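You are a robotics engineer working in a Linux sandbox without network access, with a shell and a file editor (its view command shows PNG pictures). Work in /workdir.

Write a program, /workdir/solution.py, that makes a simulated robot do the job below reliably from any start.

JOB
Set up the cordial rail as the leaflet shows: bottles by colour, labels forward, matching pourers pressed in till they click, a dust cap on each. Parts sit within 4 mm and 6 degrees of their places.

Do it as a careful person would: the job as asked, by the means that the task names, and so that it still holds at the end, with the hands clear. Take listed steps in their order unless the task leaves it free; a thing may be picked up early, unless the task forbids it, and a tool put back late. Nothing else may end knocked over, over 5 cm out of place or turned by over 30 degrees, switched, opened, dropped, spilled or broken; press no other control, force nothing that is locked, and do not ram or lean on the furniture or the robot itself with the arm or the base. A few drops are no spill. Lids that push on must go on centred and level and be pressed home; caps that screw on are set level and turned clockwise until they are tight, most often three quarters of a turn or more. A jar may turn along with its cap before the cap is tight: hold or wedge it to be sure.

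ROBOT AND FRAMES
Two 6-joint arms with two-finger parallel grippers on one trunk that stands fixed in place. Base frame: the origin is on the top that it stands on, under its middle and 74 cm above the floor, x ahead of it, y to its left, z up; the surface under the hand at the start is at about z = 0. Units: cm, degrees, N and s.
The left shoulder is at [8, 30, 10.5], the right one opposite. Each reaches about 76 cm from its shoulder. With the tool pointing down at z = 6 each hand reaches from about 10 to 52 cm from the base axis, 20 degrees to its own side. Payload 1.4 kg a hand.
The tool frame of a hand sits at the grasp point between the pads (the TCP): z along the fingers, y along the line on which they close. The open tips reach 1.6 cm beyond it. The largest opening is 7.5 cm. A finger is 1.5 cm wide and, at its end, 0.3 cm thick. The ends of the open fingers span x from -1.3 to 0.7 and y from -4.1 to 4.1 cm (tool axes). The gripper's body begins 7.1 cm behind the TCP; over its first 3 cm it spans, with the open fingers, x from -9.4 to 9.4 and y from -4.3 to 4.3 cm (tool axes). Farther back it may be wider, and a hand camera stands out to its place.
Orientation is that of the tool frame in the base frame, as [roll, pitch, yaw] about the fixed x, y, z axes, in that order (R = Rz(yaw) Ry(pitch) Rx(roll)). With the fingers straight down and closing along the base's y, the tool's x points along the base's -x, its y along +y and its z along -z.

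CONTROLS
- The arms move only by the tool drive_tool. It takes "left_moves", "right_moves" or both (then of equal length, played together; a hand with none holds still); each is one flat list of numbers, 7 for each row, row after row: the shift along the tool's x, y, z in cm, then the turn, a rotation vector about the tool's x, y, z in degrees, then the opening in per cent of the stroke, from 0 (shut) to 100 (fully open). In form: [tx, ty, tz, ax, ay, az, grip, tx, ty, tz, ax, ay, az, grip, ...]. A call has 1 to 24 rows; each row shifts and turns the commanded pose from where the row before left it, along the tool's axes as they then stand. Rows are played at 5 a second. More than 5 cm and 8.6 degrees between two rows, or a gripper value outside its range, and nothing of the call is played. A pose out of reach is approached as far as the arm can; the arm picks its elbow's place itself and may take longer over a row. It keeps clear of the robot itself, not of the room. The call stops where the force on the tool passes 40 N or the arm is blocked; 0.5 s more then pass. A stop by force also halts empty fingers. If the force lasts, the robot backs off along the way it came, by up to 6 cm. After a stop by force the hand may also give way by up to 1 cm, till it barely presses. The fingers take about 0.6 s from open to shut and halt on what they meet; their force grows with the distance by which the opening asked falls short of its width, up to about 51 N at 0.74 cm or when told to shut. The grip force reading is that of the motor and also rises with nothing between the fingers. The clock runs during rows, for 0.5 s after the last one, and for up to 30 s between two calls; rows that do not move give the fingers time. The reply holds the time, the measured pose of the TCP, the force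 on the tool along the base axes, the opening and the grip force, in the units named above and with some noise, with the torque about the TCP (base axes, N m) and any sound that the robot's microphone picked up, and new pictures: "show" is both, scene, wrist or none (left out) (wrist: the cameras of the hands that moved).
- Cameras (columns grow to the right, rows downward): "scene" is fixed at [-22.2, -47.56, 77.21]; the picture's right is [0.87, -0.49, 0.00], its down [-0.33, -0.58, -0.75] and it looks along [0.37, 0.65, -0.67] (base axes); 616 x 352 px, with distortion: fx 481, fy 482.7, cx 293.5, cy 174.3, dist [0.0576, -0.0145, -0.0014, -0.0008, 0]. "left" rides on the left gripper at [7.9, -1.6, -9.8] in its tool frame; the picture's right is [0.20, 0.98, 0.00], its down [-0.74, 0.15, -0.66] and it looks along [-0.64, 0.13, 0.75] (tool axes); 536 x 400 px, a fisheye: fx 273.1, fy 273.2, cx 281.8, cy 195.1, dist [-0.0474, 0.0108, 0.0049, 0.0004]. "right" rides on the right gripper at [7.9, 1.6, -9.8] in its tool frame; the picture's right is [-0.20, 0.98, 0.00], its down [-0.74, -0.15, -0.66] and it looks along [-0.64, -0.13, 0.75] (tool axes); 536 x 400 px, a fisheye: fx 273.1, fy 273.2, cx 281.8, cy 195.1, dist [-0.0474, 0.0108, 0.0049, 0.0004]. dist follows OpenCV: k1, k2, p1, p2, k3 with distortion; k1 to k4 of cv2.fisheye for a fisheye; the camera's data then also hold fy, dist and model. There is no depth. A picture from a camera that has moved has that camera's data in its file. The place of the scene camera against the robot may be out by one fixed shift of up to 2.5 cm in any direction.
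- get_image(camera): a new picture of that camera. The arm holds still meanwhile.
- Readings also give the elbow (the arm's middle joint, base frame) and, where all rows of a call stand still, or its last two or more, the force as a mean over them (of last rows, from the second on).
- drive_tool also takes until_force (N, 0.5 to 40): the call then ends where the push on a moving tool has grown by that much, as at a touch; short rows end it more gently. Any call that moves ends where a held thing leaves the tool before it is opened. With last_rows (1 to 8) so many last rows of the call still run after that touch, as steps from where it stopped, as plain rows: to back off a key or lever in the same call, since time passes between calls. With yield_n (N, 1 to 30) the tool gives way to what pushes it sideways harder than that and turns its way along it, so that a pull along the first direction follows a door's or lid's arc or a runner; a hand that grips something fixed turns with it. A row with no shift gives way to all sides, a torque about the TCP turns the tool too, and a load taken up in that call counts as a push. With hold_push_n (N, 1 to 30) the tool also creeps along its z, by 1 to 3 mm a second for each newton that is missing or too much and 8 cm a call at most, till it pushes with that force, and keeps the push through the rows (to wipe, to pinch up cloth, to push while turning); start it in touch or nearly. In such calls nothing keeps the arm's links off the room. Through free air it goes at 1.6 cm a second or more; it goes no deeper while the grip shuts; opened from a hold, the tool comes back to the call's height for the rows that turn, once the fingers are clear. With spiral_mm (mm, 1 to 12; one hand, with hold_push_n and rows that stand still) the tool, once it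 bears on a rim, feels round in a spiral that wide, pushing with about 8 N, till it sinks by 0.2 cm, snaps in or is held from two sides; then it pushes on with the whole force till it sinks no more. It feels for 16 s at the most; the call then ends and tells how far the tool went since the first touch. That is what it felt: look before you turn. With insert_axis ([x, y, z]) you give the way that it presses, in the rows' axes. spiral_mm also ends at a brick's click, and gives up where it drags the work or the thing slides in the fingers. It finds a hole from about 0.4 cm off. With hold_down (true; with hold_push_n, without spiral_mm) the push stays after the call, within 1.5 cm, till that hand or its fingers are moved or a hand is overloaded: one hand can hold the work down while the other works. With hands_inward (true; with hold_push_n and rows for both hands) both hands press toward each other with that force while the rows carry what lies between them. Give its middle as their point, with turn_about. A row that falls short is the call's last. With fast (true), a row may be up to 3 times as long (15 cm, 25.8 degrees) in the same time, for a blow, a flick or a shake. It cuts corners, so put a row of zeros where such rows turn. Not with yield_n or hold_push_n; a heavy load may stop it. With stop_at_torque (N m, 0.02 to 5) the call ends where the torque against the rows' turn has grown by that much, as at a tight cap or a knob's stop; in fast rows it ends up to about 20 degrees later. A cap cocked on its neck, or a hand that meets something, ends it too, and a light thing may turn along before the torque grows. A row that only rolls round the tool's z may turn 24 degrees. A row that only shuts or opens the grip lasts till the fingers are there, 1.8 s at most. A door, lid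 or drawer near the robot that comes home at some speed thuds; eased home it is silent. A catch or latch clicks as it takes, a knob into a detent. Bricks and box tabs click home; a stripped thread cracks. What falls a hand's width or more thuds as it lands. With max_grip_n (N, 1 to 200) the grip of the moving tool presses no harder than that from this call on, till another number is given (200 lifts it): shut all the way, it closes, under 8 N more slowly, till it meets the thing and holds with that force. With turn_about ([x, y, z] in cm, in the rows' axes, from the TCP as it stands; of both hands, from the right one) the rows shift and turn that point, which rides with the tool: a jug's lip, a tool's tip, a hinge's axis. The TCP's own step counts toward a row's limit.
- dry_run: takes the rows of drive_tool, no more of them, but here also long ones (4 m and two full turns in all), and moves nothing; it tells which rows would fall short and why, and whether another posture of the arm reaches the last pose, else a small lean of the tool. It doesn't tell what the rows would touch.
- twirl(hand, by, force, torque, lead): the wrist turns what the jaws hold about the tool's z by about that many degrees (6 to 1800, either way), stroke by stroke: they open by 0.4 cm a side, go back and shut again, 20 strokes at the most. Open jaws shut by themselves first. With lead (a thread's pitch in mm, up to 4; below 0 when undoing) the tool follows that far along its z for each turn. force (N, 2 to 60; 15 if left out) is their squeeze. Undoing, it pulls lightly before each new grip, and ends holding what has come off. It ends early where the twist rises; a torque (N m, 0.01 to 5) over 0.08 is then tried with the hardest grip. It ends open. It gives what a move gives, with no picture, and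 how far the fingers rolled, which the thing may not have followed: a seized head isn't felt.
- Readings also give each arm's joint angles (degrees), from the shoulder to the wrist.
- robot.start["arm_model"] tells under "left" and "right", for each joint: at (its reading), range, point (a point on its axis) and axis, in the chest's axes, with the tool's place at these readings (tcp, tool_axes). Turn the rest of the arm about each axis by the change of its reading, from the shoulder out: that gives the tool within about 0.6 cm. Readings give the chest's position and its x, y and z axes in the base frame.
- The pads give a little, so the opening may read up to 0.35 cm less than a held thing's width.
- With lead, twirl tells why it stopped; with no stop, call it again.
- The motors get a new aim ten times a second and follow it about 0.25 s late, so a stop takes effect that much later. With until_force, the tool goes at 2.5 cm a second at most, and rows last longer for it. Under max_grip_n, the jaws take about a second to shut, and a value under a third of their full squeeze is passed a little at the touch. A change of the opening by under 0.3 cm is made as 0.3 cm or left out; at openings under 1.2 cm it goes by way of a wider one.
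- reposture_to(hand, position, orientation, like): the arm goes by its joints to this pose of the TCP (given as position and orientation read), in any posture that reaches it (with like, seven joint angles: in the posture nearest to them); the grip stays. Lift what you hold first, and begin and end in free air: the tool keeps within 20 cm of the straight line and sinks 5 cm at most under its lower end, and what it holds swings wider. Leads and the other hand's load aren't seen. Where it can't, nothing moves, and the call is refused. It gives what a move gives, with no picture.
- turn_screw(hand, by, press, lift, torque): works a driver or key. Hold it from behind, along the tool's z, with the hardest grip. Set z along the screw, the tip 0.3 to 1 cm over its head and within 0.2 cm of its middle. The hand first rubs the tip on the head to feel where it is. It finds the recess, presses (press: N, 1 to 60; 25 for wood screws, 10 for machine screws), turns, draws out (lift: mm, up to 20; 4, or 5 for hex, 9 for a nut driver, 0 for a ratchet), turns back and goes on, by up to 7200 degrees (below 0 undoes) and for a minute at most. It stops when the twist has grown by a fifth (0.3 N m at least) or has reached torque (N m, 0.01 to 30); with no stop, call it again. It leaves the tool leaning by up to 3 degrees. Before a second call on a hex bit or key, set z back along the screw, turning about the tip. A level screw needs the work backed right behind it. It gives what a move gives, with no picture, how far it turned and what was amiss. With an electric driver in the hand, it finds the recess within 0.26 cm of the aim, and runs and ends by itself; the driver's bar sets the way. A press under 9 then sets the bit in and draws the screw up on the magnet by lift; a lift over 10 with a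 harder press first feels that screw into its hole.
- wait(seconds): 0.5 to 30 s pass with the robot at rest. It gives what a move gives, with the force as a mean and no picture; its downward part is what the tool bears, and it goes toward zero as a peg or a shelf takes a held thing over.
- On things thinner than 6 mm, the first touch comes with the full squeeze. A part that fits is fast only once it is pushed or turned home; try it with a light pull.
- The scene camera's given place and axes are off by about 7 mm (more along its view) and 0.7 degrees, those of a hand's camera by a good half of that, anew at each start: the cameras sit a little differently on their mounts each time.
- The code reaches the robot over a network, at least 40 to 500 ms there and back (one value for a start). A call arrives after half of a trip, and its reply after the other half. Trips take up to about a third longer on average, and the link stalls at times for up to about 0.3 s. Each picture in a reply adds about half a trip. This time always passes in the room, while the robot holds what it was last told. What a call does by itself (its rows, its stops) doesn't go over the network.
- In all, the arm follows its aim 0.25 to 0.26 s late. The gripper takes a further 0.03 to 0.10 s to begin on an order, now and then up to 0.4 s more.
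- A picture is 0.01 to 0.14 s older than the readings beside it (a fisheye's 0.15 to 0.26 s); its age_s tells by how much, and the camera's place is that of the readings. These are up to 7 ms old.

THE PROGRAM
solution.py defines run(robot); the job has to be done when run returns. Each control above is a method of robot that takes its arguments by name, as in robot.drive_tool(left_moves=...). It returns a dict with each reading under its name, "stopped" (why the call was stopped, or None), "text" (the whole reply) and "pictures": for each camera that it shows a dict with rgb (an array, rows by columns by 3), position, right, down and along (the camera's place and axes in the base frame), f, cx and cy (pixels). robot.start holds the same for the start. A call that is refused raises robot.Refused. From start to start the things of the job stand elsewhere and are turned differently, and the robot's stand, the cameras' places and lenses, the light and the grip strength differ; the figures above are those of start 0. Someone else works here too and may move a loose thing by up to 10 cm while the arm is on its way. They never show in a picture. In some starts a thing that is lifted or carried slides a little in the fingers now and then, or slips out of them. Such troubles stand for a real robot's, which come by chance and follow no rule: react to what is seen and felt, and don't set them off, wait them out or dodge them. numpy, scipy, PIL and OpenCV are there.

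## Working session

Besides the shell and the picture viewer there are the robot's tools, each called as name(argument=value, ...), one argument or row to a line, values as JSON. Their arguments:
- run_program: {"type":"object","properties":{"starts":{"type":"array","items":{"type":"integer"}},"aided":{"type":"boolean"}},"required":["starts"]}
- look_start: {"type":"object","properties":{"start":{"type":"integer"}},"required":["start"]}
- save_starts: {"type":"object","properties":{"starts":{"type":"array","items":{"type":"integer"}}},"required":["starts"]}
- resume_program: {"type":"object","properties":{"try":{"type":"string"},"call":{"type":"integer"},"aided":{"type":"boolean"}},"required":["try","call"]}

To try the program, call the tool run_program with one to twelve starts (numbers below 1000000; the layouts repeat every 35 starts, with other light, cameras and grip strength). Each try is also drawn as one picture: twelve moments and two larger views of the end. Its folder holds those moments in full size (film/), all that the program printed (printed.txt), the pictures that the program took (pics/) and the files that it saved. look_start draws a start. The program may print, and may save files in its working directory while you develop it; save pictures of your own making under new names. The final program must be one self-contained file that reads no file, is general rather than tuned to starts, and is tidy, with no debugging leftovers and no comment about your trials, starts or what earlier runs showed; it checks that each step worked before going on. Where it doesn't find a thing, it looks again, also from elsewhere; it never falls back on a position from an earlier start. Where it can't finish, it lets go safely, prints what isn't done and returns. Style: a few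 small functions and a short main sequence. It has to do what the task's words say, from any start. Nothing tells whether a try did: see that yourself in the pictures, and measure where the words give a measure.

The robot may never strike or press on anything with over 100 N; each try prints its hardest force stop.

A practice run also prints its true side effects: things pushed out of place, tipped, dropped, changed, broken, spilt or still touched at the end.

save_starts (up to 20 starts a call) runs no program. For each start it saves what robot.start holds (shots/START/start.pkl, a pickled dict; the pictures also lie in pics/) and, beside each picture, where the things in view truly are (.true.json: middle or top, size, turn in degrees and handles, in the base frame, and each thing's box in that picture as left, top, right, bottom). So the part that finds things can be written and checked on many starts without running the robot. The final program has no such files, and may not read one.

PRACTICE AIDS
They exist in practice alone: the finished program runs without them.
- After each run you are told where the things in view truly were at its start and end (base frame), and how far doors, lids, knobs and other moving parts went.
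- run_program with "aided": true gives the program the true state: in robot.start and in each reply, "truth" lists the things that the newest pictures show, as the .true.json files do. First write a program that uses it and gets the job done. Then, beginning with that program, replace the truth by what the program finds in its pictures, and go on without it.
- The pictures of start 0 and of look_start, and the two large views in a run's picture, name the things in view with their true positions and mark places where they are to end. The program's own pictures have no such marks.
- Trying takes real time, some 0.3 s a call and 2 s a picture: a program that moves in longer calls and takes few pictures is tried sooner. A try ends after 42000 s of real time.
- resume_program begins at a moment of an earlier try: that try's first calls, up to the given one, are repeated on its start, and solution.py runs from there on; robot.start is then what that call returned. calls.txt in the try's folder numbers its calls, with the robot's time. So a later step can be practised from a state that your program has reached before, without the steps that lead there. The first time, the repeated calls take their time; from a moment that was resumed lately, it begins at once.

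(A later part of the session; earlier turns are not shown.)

View /workdir/tmp/sc0.png

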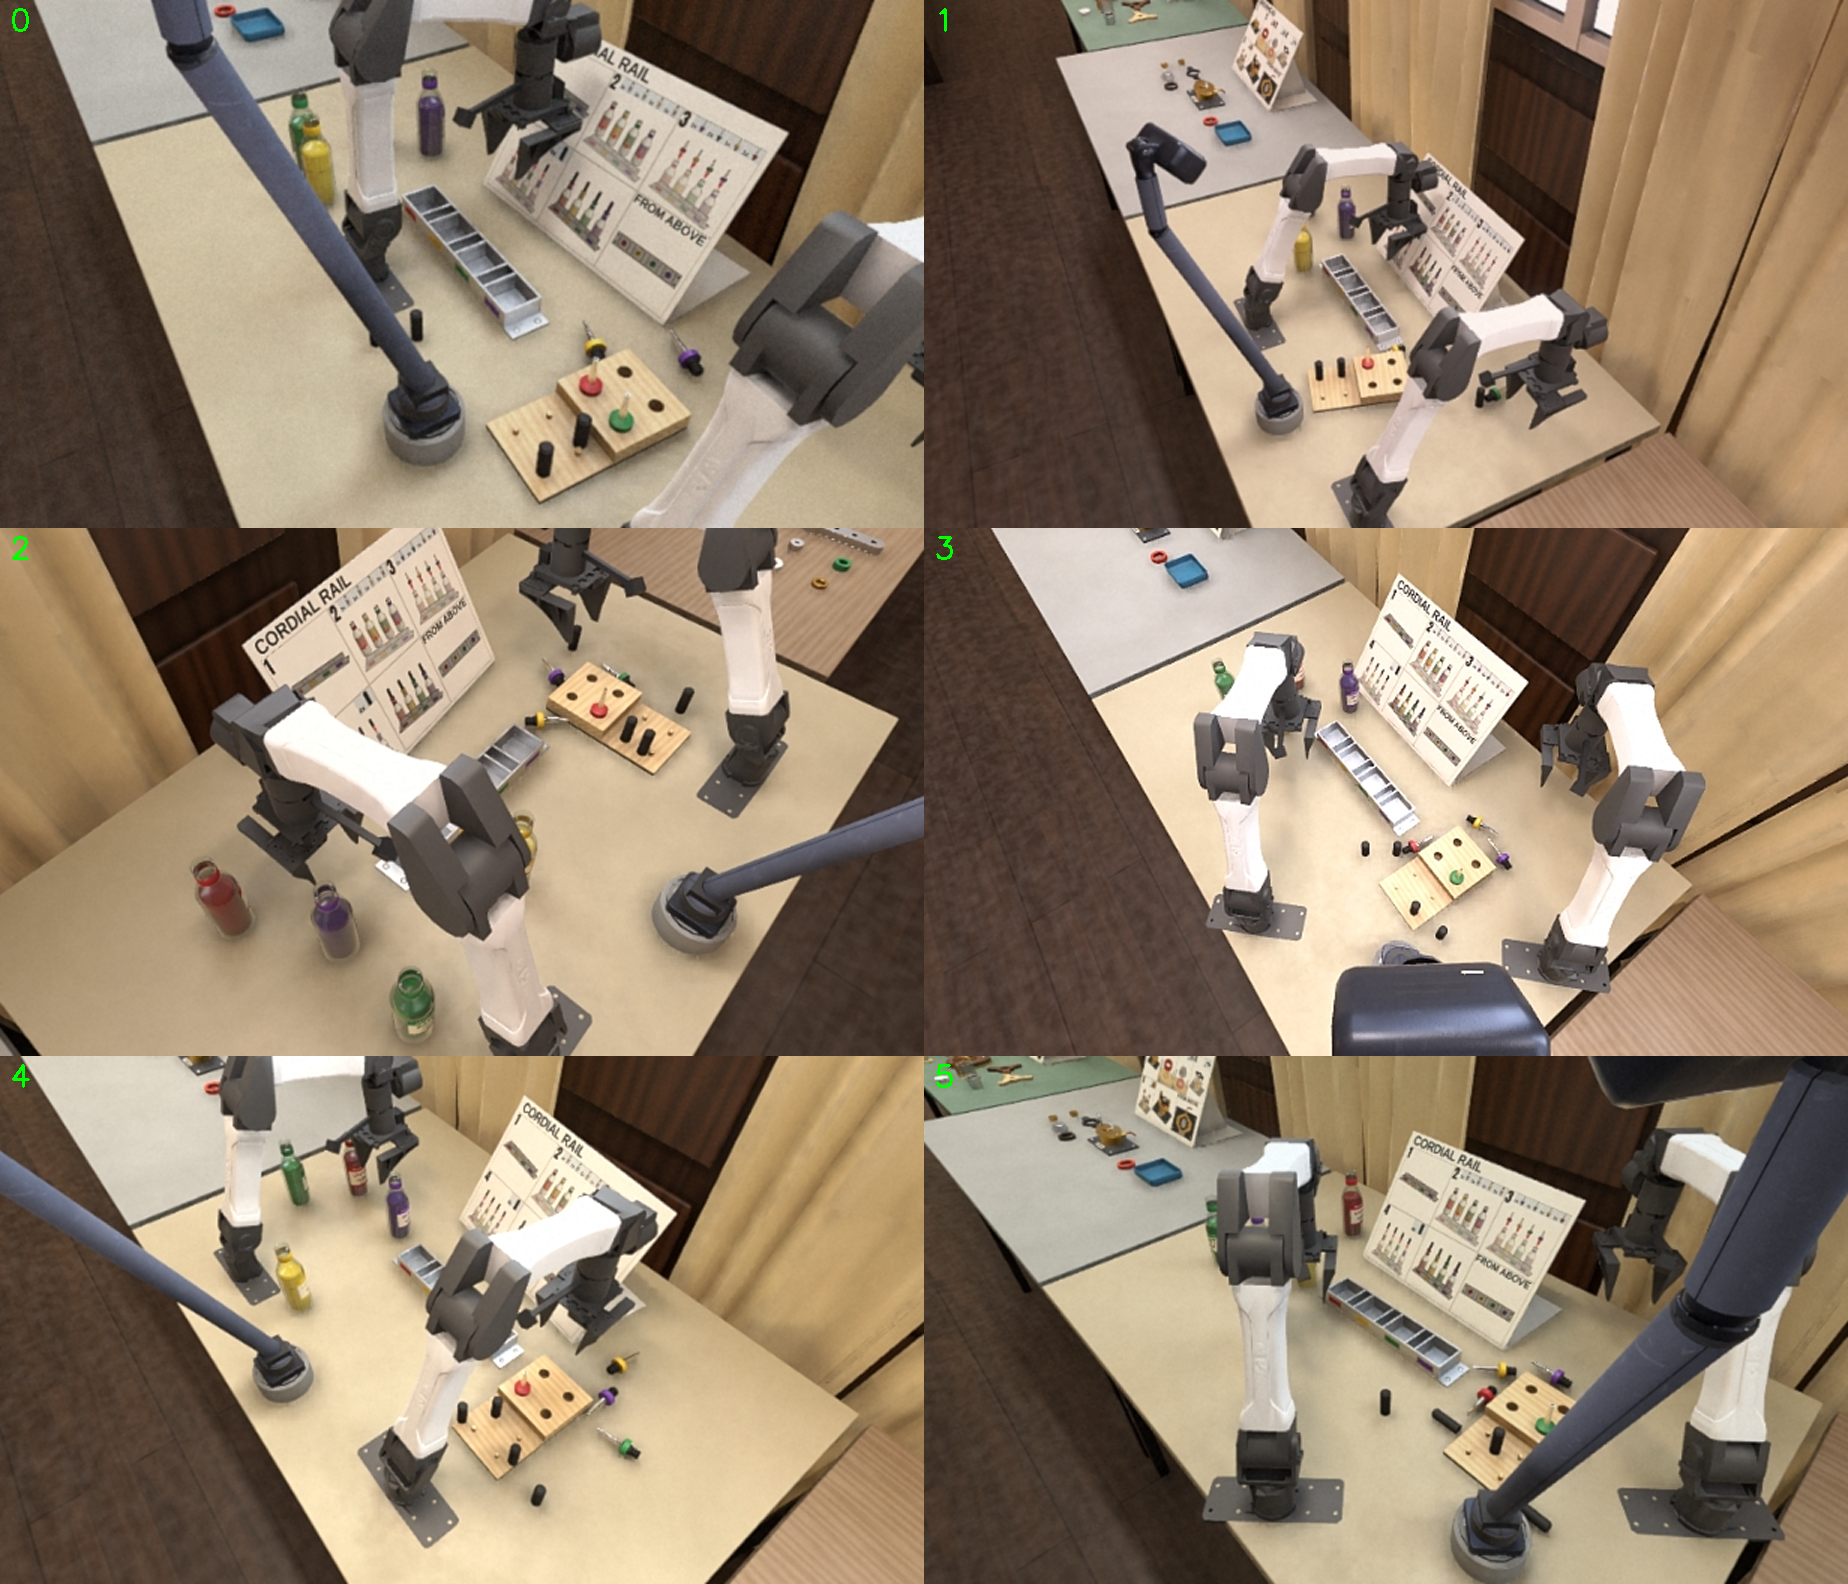

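View /workdir/tmp/sc6.png

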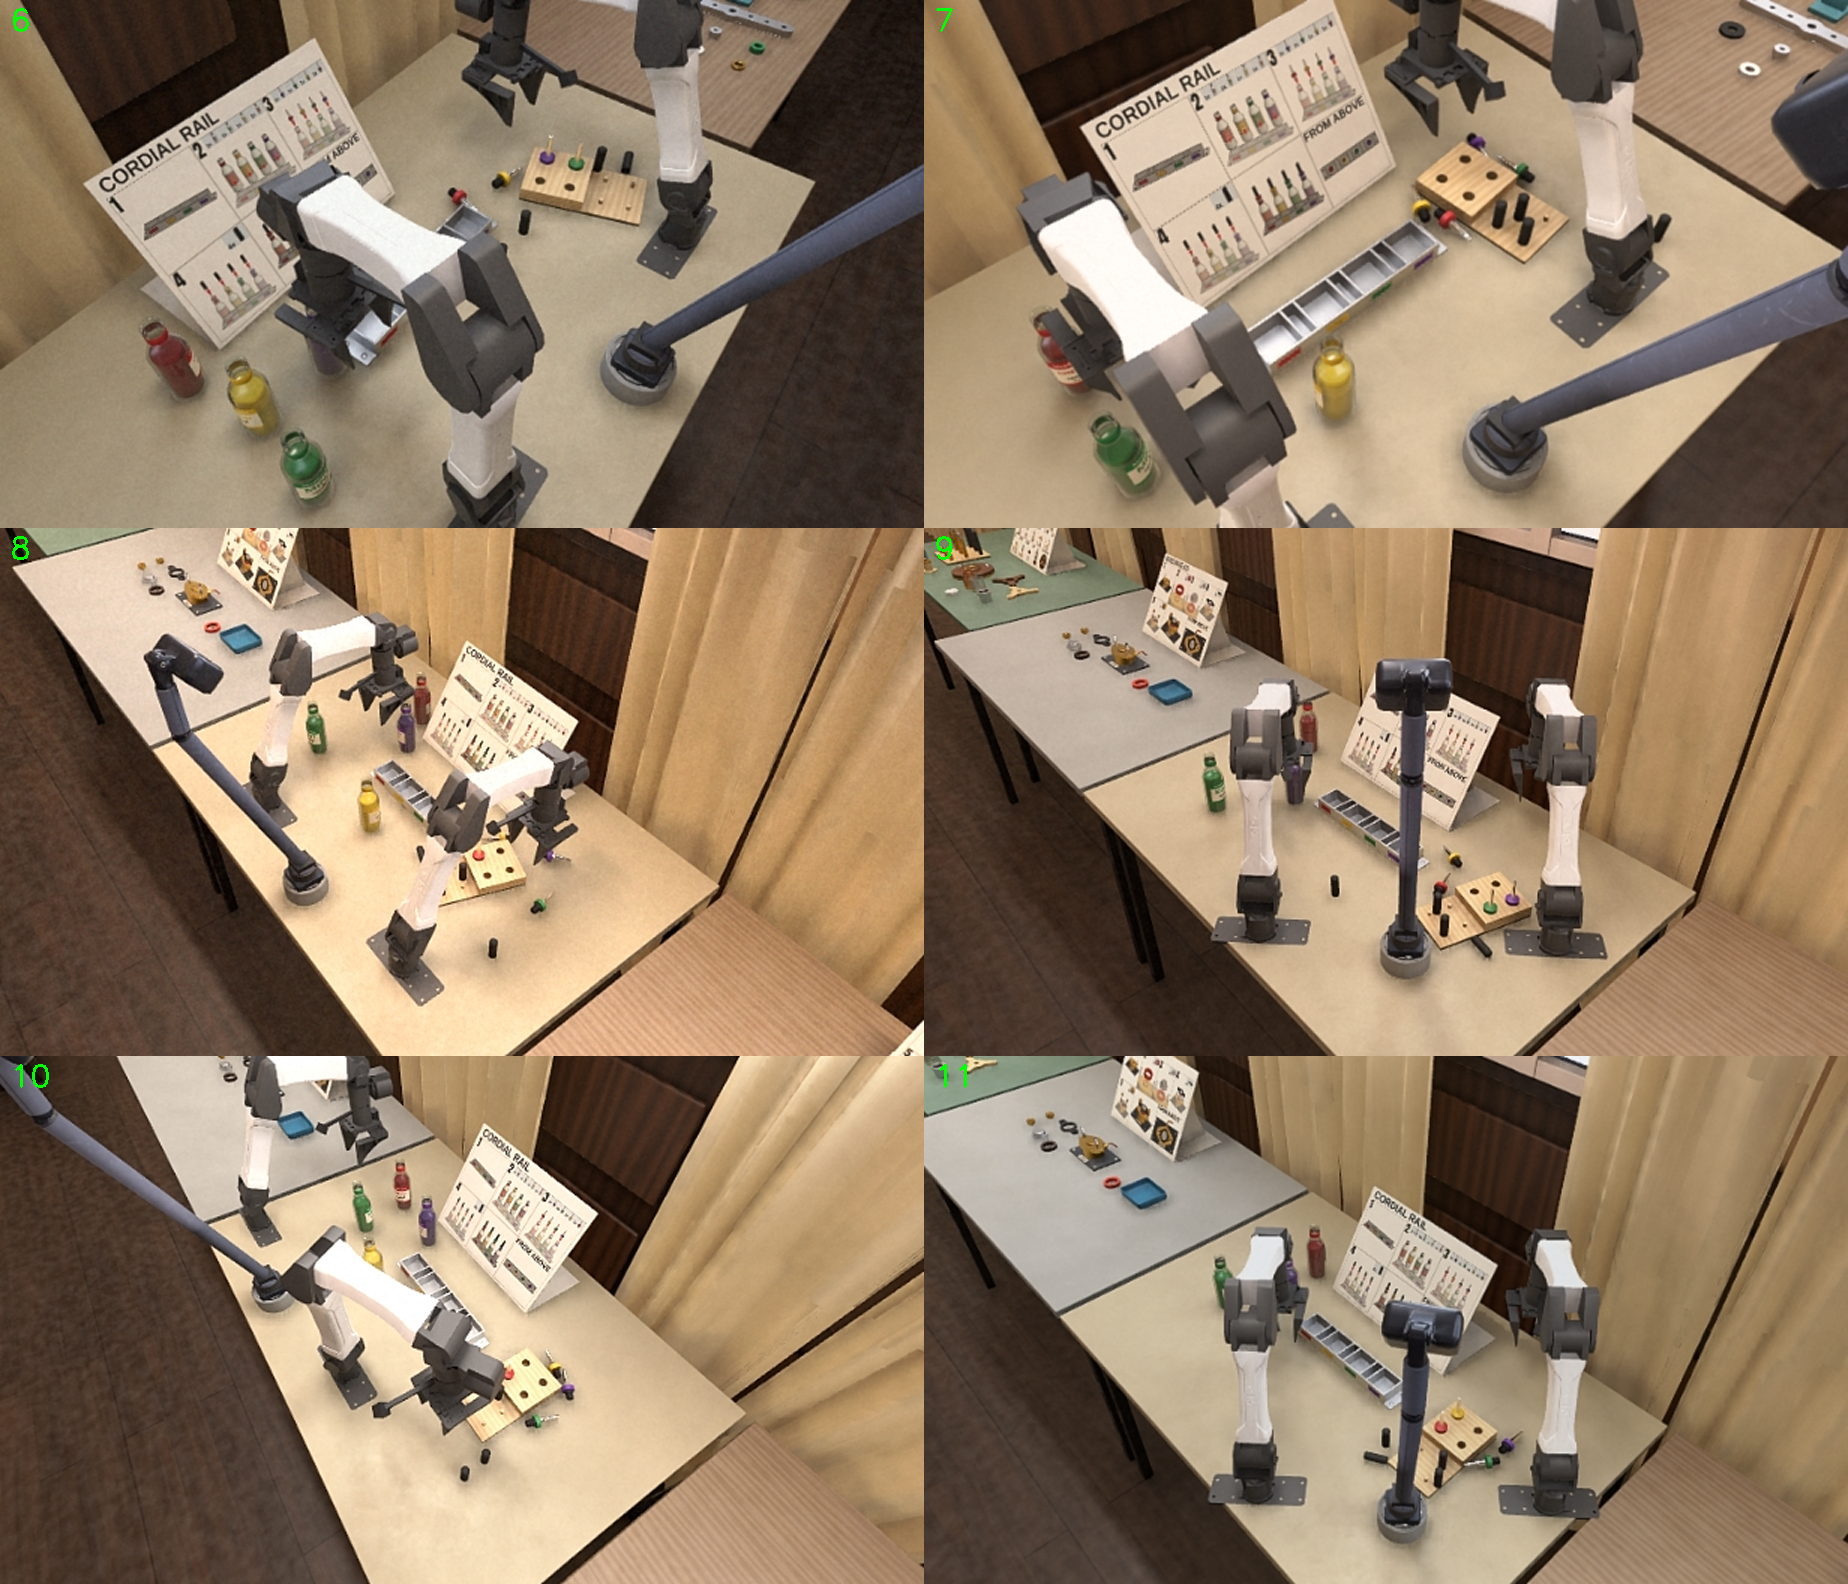

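View /workdir/tmp/sc18.png

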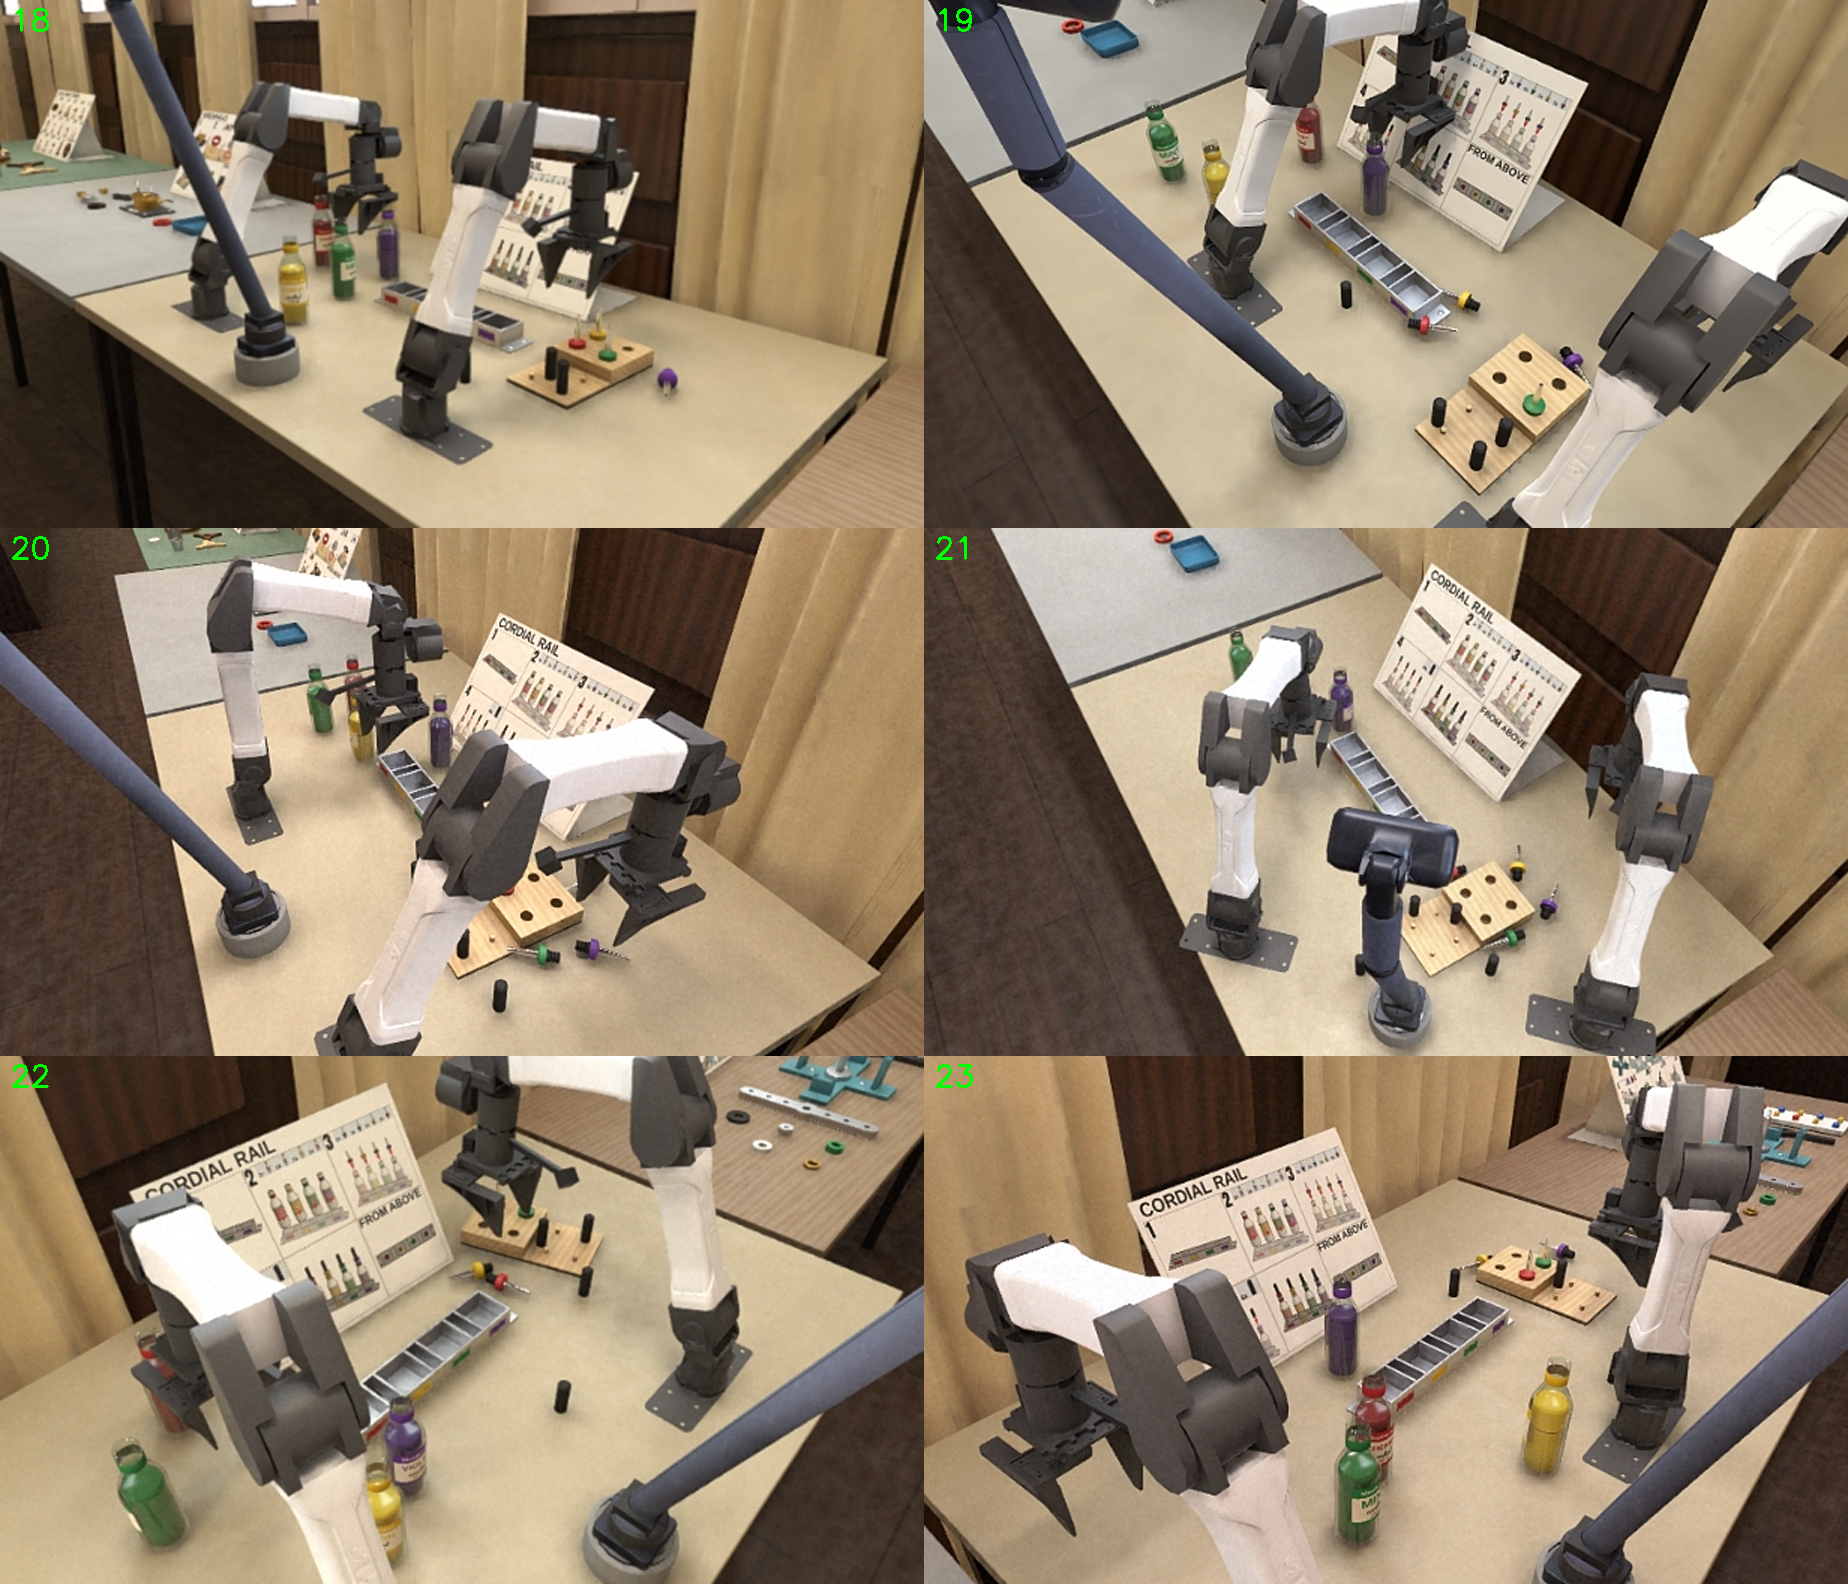

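```bash
cd /workdir; python3 -c "import matplotlib; print(matplotlib.__version__)"; pip list 2>/dev/null; which gcc g++ cc clang; cat > lay.py <<'E'
import json,pickle,glob,numpy as np,cv2
def things(s):
    T={}
    for c in ['scene','left','right']:
        for t in json.load(open(f'shots/{s}/pics/000_{c}.true.json'))['things']:
            T[(t['name'],tuple(t.get('centre',t.get('top',[]))))]=t
    return list(T.values())
COL={'cherry':(0,0,255),'red':(0,0,255),'lemon':(0,200,220),'yellow':(0,200,220),'mint':(0,160,0),'green':(0,160,0),'violet':(200,0,140),'purple':(200,0,140),'black':(0,0,0),'leaflet':(150,150,150),'pourer':(50,120,180)}
if __name__=='__main__':
  ims=[]
  names=set()
  for s in range(35):
    k=2.3
    im=np.full((250,370,3),255,np.uint8)
    P=lambda x,y:(int(185-k*y),int(220-k*x))
    for y in(30,-30): 
        cv2.circle(im,P(6,y),int(4*k),(90,90,90),-1)
        cv2.circle(im,P(6,y),int(50*k),(220,220,220),1)
    cv2.circle(im,P(0,0),int(4.5*k),(160,90,90),-1)
    n=0
    for t in things(s):
        names.add(t['name'])
        c=COL.get(t['name'].split()[0],(255,0,0)); x,y,z=t['centre']; a=np.radians(t['yaw'])
        n+=1
        if t['name'] in('leaflet','pourer holder'):
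            w,h=t['size'][:2]
            pts=[P(x+np.cos(a)*u*w/2-np.sin(a)*v*h/2,y+np.sin(a)*u*w/2+np.cos(a)*v*h/2) for u,v in((1,1),(1,-1),(-1,-1),(-1,1))]
            cv2.polylines(im,[np.array(pts)],True,c,1)
        elif t['tilt']>30: cv2.drawMarker(im,P(x,y),c,cv2.MARKER_TILTED_CROSS,7,2)
        else: cv2.circle(im,P(x,y),int(t['size'][0]/2*k+.5),c,-1)
    cv2.putText(im,f'{s} n={n}',(5,20),0,.6,(0,0,0),1); cv2.rectangle(im,(0,0),(369,249),(0,0,0))
    ims.append(im)
  cv2.imwrite('tmp/lay.png',np.vstack([np.hstack(ims[i:i+5]) for i in range(0,35,5)]))
  print(names)
E
python3 lay.py
```

```text
{'black dust cap', 'red pourer', 'lemon cordial bottle', 'purple pourer', 'cherry cordial bottle', 'green pourer', 'mint cordial bottle', 'pourer holder', 'scrap tray', 'leaflet', 'yellow pourer', 'violet cordial bottle'}Traceback (most recent call last):
  File "<string>", line 1, in <module>
    import matplotlib; print(matplotlib.__version__)
    ^^^^^^^^^^^^^^^^^
ModuleNotFoundError: No module named 'matplotlib'
which: no gcc in (/usr/local/sbin:/usr/local/bin:/usr/sbin:/usr/bin:/sbin:/bin)
which: no g++ in (/usr/local/sbin:/usr/local/bin:/usr/sbin:/usr/bin:/sbin:/bin)
which: no cc in (/usr/local/sbin:/usr/local/bin:/usr/sbin:/usr/bin:/sbin:/bin)
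which: no clang in (/usr/local/sbin:/usr/local/bin:/usr/sbin:/usr/bin:/sbin:/bin)
```

View /workdir/tmp/lay.png

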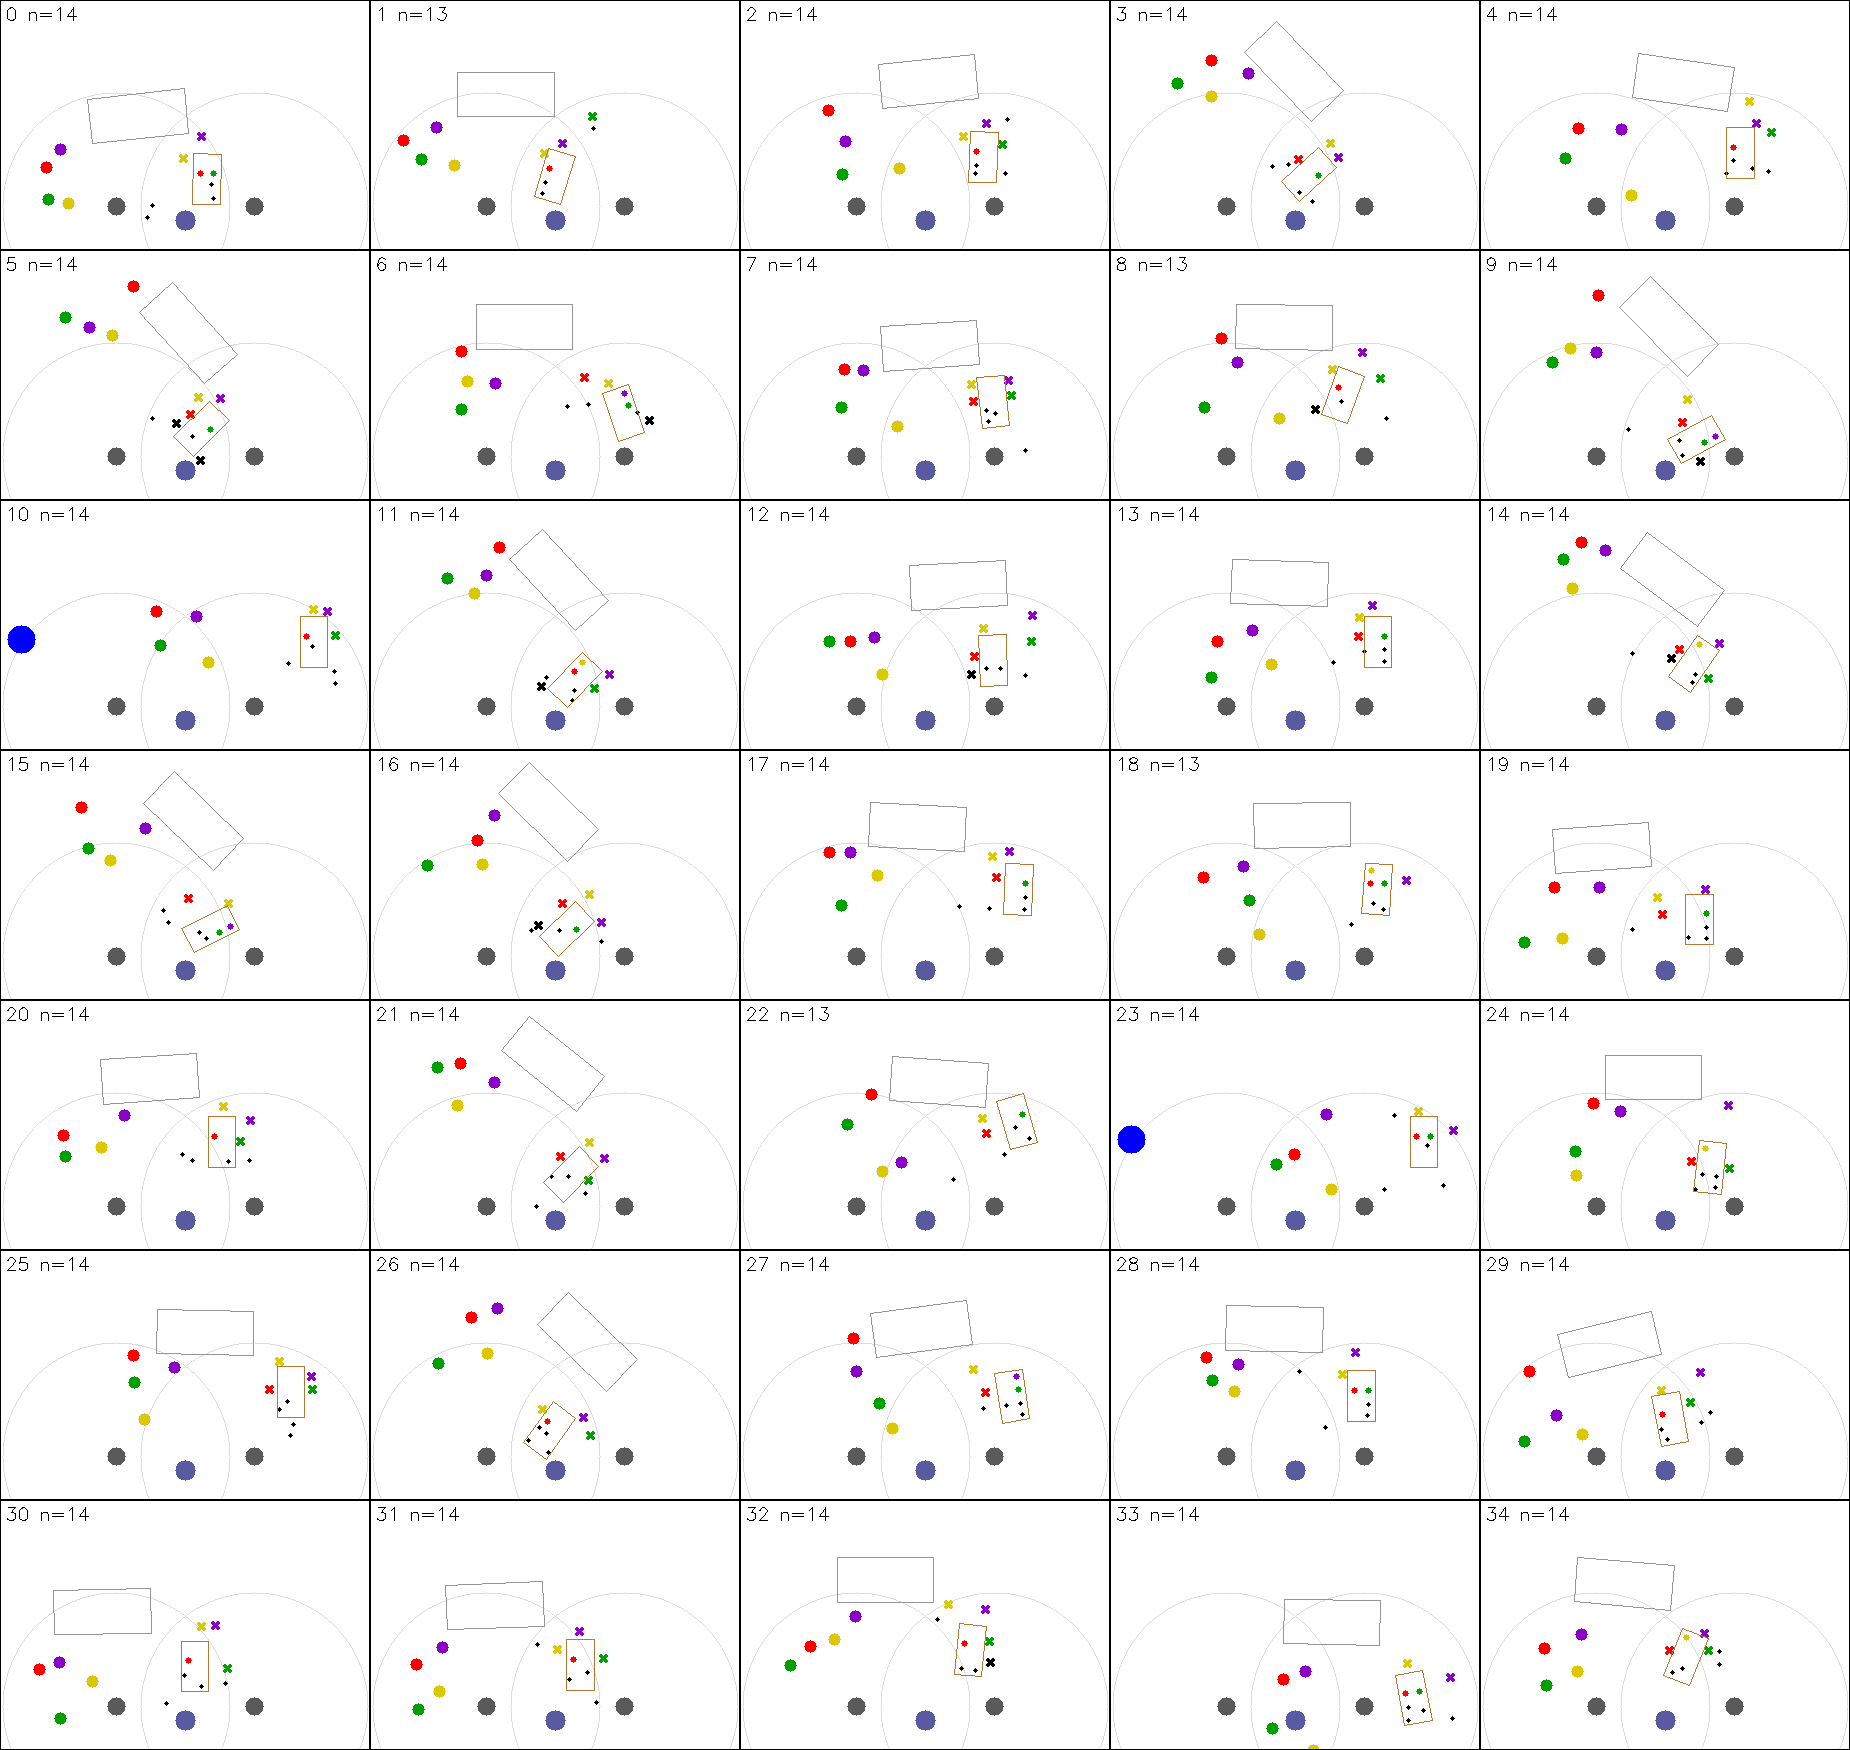

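```bash
cd /workdir; mkdir -p src; cat > src/kin.py <<'E'
import numpy as np
from scipy.spatial.transform import Rotation as Rot
SIDE = {'left': 1, 'right': -1}
UPPER, FORE, WRIST, HAND, CRANK, BEND = 26.4, 25.22, 7.4, 16.6, 4.4, np.radians(13.76)
def rot(axis, a):
    return Rot.from_euler(axis, a).as_matrix()
def to_q(hand, ang):
    s = -SIDE[hand]
    return np.radians([s*ang[0], ang[1], ang[3], ang[4], s*(ang[5]-90), s*ang[6]])
def fk(hand, q):
    R = rot('z', q[0]); p = np.array([6, 30.*SIDE[hand], 10.5]) + R @ [2, 0, 0]
    R = R @ rot('y', q[1]); p = p + R[:, 2]*UPPER
    p = p + (R @ rot('y', q[2]-BEND))[:, 2]*FORE
    R = R @ rot('y', q[2]+q[3]); p = p + R[:, 2]*WRIST
    R = R @ rot('x', q[4]) @ rot('z', q[5])
    return p + R @ [CRANK, 0, HAND], R
def ik(hand, p, R):
    w = p - R @ [CRANK, 0, HAND] - [6, 30.*SIDE[hand], 10.5]
    q0 = np.arctan2(w[1], w[0]); M = rot('z', -q0) @ R
    ph = np.arctan2(M[0, 2], M[2, 2]) % (2*np.pi); q4 = -np.arcsin(M[1, 2]); q5 = np.arctan2(M[1, 0], M[1, 1])
    a = np.hypot(w[0], w[1]) - 2 - WRIST*np.sin(ph); b = w[2] - WRIST*np.cos(ph)
    c = (a*a+b*b-UPPER**2-FORE**2)/(2*UPPER*FORE)
    if abs(c) > 1: return None
    e = np.arccos(c); q1 = np.arctan2(a, b) - np.arctan2(FORE*np.sin(e), UPPER+FORE*c)
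    return np.array([q0, q1, e+BEND, ph-q1-e-BEND, q4, q5])
LO=np.radians([-148,-88,2,-88,-88,-118]); HI=np.radians([148,118,175,88,88,118])
def ok(q): return q is not None and (q>LO).all() and (q<HI).all()
E
python3 - <<'E'
import sys,pickle; sys.path.insert(0,'src')
from kin import *
np.set_printoptions(precision=2,suppress=True)
for s in (0,6,10,17,22,25):
    d=pickle.load(open(f'shots/{s}/start.pkl','rb'))
    for h in SIDE:
        q=to_q(h,d['arm_model'][h]['at']); p,R=fk(h,q)
        Rm=Rot.from_euler('xyz',d[h+'_orientation'],degrees=True).as_matrix()
        print(s,h,p-d[h+'_position'],p-[0,0,10.5]-d['arm_model'][h]['tcp'],np.degrees(Rot.from_matrix(R.T@Rm).as_rotvec()),np.degrees(ik(h,p,R)-q), d['arm_model'][h]['range'][0],d['arm_model'][h]['point'][0])
        c=d['pictures'][h]; print('    cam',R.T@(c['position']-p),(R.T@np.c_[c['right'],c['down'],c['along']]).T.ravel().round(4).tolist(),c['f'],c['cx'],c['cy'],c['dist'])
E
```

```text
0 left [0.   0.01 0.03] [-0.01 -0.    0.03] [-0.04  0.03 -0.02] [-0.  0. -0. -0.  0. -0.] [-148.0, 173.0] [6.0, 30.0, -4.09]
    cam [ 7.87 -1.46 -9.75] [0.2018, 0.9794, 0.0001, -0.7385, 0.1521, -0.6568, -0.6434, 0.1325, 0.754] 273.1 281.8 195.1 [-0.05  0.01  0.    0.  ]
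0 right [ 0.02 -0.    0.03] [-0.   -0.    0.03] [-0.03  0.   -0.04] [ 0. -0.  0. -0.  0.  0.] [-148.0, 173.0] [6.0, -30.0, -4.09]
    cam [ 7.98  1.63 -9.74] [-0.2038, 0.979, 0.0, -0.7384, -0.1537, -0.6568, -0.6429, -0.1339, 0.7541] 273.1 281.8 195.1 [-0.05  0.01  0.    0.  ]
6 left [0.01 0.   0.02] [0.   0.   0.03] [ 0.04 -0.    0.01] [ 0. -0. -0.  0.  0.  0.] [-148.0, 173.0] [6.0, 30.0, -4.09]
    cam [ 7.88 -1.45 -9.77] [0.202, 0.9794, 0.0008, -0.7384, 0.1528, -0.6567, -0.6434, 0.1321, 0.7541] 273.1 281.8 195.1 [-0.05  0.01  0.    0.  ]
6 right [-0.   -0.    0.02] [-0.   -0.    0.03] [-0.04  0.04  0.  ] [ 0. -0.  0. -0.  0.  0.] [-148.0, 173.0] [6.0, -30.0, -4.09]
    cam [ 8.01  1.63 -9.74] [-0.2039, 0.979, 0.0009, -0.7385, -0.153, -0.6567, -0.6428, -0.1346, 0.7541] 273.1 281.8 195.1 [-0.05  0.01  0.    0.  ]
10 left [-0.02 -0.01  0.04] [-0.01  0.01  0.02] [-0.04  0.01 -0.05] [ 0. -0.  0. -0. -0.  0.] [-148.0, 173.0] [6.0, 30.0, -4.09]
    cam [ 7.88 -1.45 -9.73] [0.2025, 0.9792, -0.0004, -0.7374, 0.1522, -0.6581, -0.6444, 0.1336, 0.753] 273.1 281.8 195.1 [-0.05  0.01  0.    0.  ]
10 right [ 0.02 -0.02  0.02] [0.   0.   0.03] [-0.02  0.02  0.  ] [ 0. -0.  0. -0. -0.  0.] [-148.0, 173.0] [6.0, -30.0, -4.09]
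    cam [ 8.01  1.62 -9.73] [-0.2032, 0.9791, -0.0011, -0.7374, -0.1539, -0.6578, -0.6442, -0.1329, 0.7532] 273.1 281.8 195.1 [-0.05  0.01  0.    0.  ]
17 left [0.01 0.   0.04] [-0.    0.    0.03] [ 0.03 -0.04  0.  ] [-0.  0.  0.  0. -0. -0.] [-148.0, 173.0] [6.0, 30.0, -4.09]
    cam [ 7.86 -1.46 -9.76] [0.2008, 0.9797, -0.0017, -0.7394, 0.1504, -0.6562, -0.6426, 0.1329, 0.7546] 273.1 281.8 195.1 [-0.05  0.01  0.    0.  ]
17 right [ 0.01 -0.01  0.04] [ 0.   -0.    0.03] [ 0.04 -0.01 -0.03] [-0. -0. -0.  0. -0. -0.] [-148.0, 173.0] [6.0, -30.0, -4.09]
    cam [ 8.    1.61 -9.73] [-0.205, 0.9788, -0.0014, -0.7391, -0.1557, -0.6554, -0.6418, -0.1332, 0.7553] 273.1 281.8 195.1 [-0.05  0.01  0.    0.  ]
22 left [ 0.01 -0.    0.03] [-0.    0.01  0.02] [ 0.03 -0.    0.05] [ 0.  0. -0.  0. -0.  0.] [-148.0, 173.0] [6.0, 30.0, -4.09]
    cam [ 7.86 -1.44 -9.74] [0.2036, 0.979, 0.0009, -0.7382, 0.154, -0.6568, -0.6431, 0.1331, 0.7541] 273.1 281.8 195.1 [-0.05  0.01  0.    0.  ]
22 right [-0.01  0.01  0.03] [0.   0.   0.02] [-0.02 -0.01 -0.03] [ 0. -0.  0. -0.  0.  0.] [-148.0, 173.0] [6.0, -30.0, -4.09]
    cam [ 7.98  1.62 -9.75] [-0.2021, 0.9794, 0.0007, -0.7386, -0.1519, -0.6569, -0.6432, -0.1332, 0.754] 273.1 281.8 195.1 [-0.05  0.01  0.    0.  ]
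25 left [-0.01  0.    0.03] [-0.    0.    0.03] [ 0.04 -0.04 -0.03] [-0. -0.  0. -0. -0. -0.] [-148.0, 173.0] [6.0, 30.0, -4.09]
    cam [ 7.86 -1.45 -9.76] [0.2016, 0.9795, -0.0007, -0.7378, 0.1514, -0.6579, -0.6442, 0.1331, 0.7532] 273.1 281.8 195.1 [-0.05  0.01  0.    0.  ]
25 right [-0.01 -0.    0.02] [-0.01  0.01  0.02] [-0.01  0.03  0.03] [ 0. -0.  0. -0.  0.  0.] [-148.0, 173.0] [6.0, -30.0, -4.09]
    cam [ 7.98  1.62 -9.73] [-0.2042, 0.9789, -0.0013, -0.7374, -0.1547, -0.6575, -0.6439, -0.1334, 0.7535] 273.1 281.8 195.1 [-0.05  0.01  0.    0.  ]
```

look_start(
  start=33,
)

```text
time: 0.0
left_position: [39.71, 29.42, 11.95]
left_orientation: [-179.3, -0.3, -179.8]
left_force: [-0.7, -0.5, -0.3]
left_ft_torque: [0.01, -0.02, 0.0]
left_finger_gap: 7.51
left_grasp_force: 0.0
left_joint angles: [0.6, 24.7, 0.0, 75.6, 79.9, 89.3, 0.7]
left_elbow: [19.1, 29.9, 34.5]
right_position: [30.61, -29.42, 12.63]
right_orientation: [179.2, -0.3, 179.9]
right_force: [0.1, -1.0, 0.3]
right_ft_torque: [-0.01, 0.0, -0.01]
right_finger_gap: 7.51
right_grasp_force: 0.0
right_joint angles: [0.7, 4.2, 0.0, 100.1, 76.1, 89.2, 0.8]
right_elbow: [9.91, -29.87, 36.8]
chest position: [-0.0, -0.02, 10.48]
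chest axes: [[1.0, 0.0, 0.0], [0.0, 1.0, 0.0], [0.0, 0.0, 1.0]]
pictures: runs/003_start33/pics/000_scene.png, runs/003_start33/pics/000_right.png, runs/003_start33/pics/000_left.png
```

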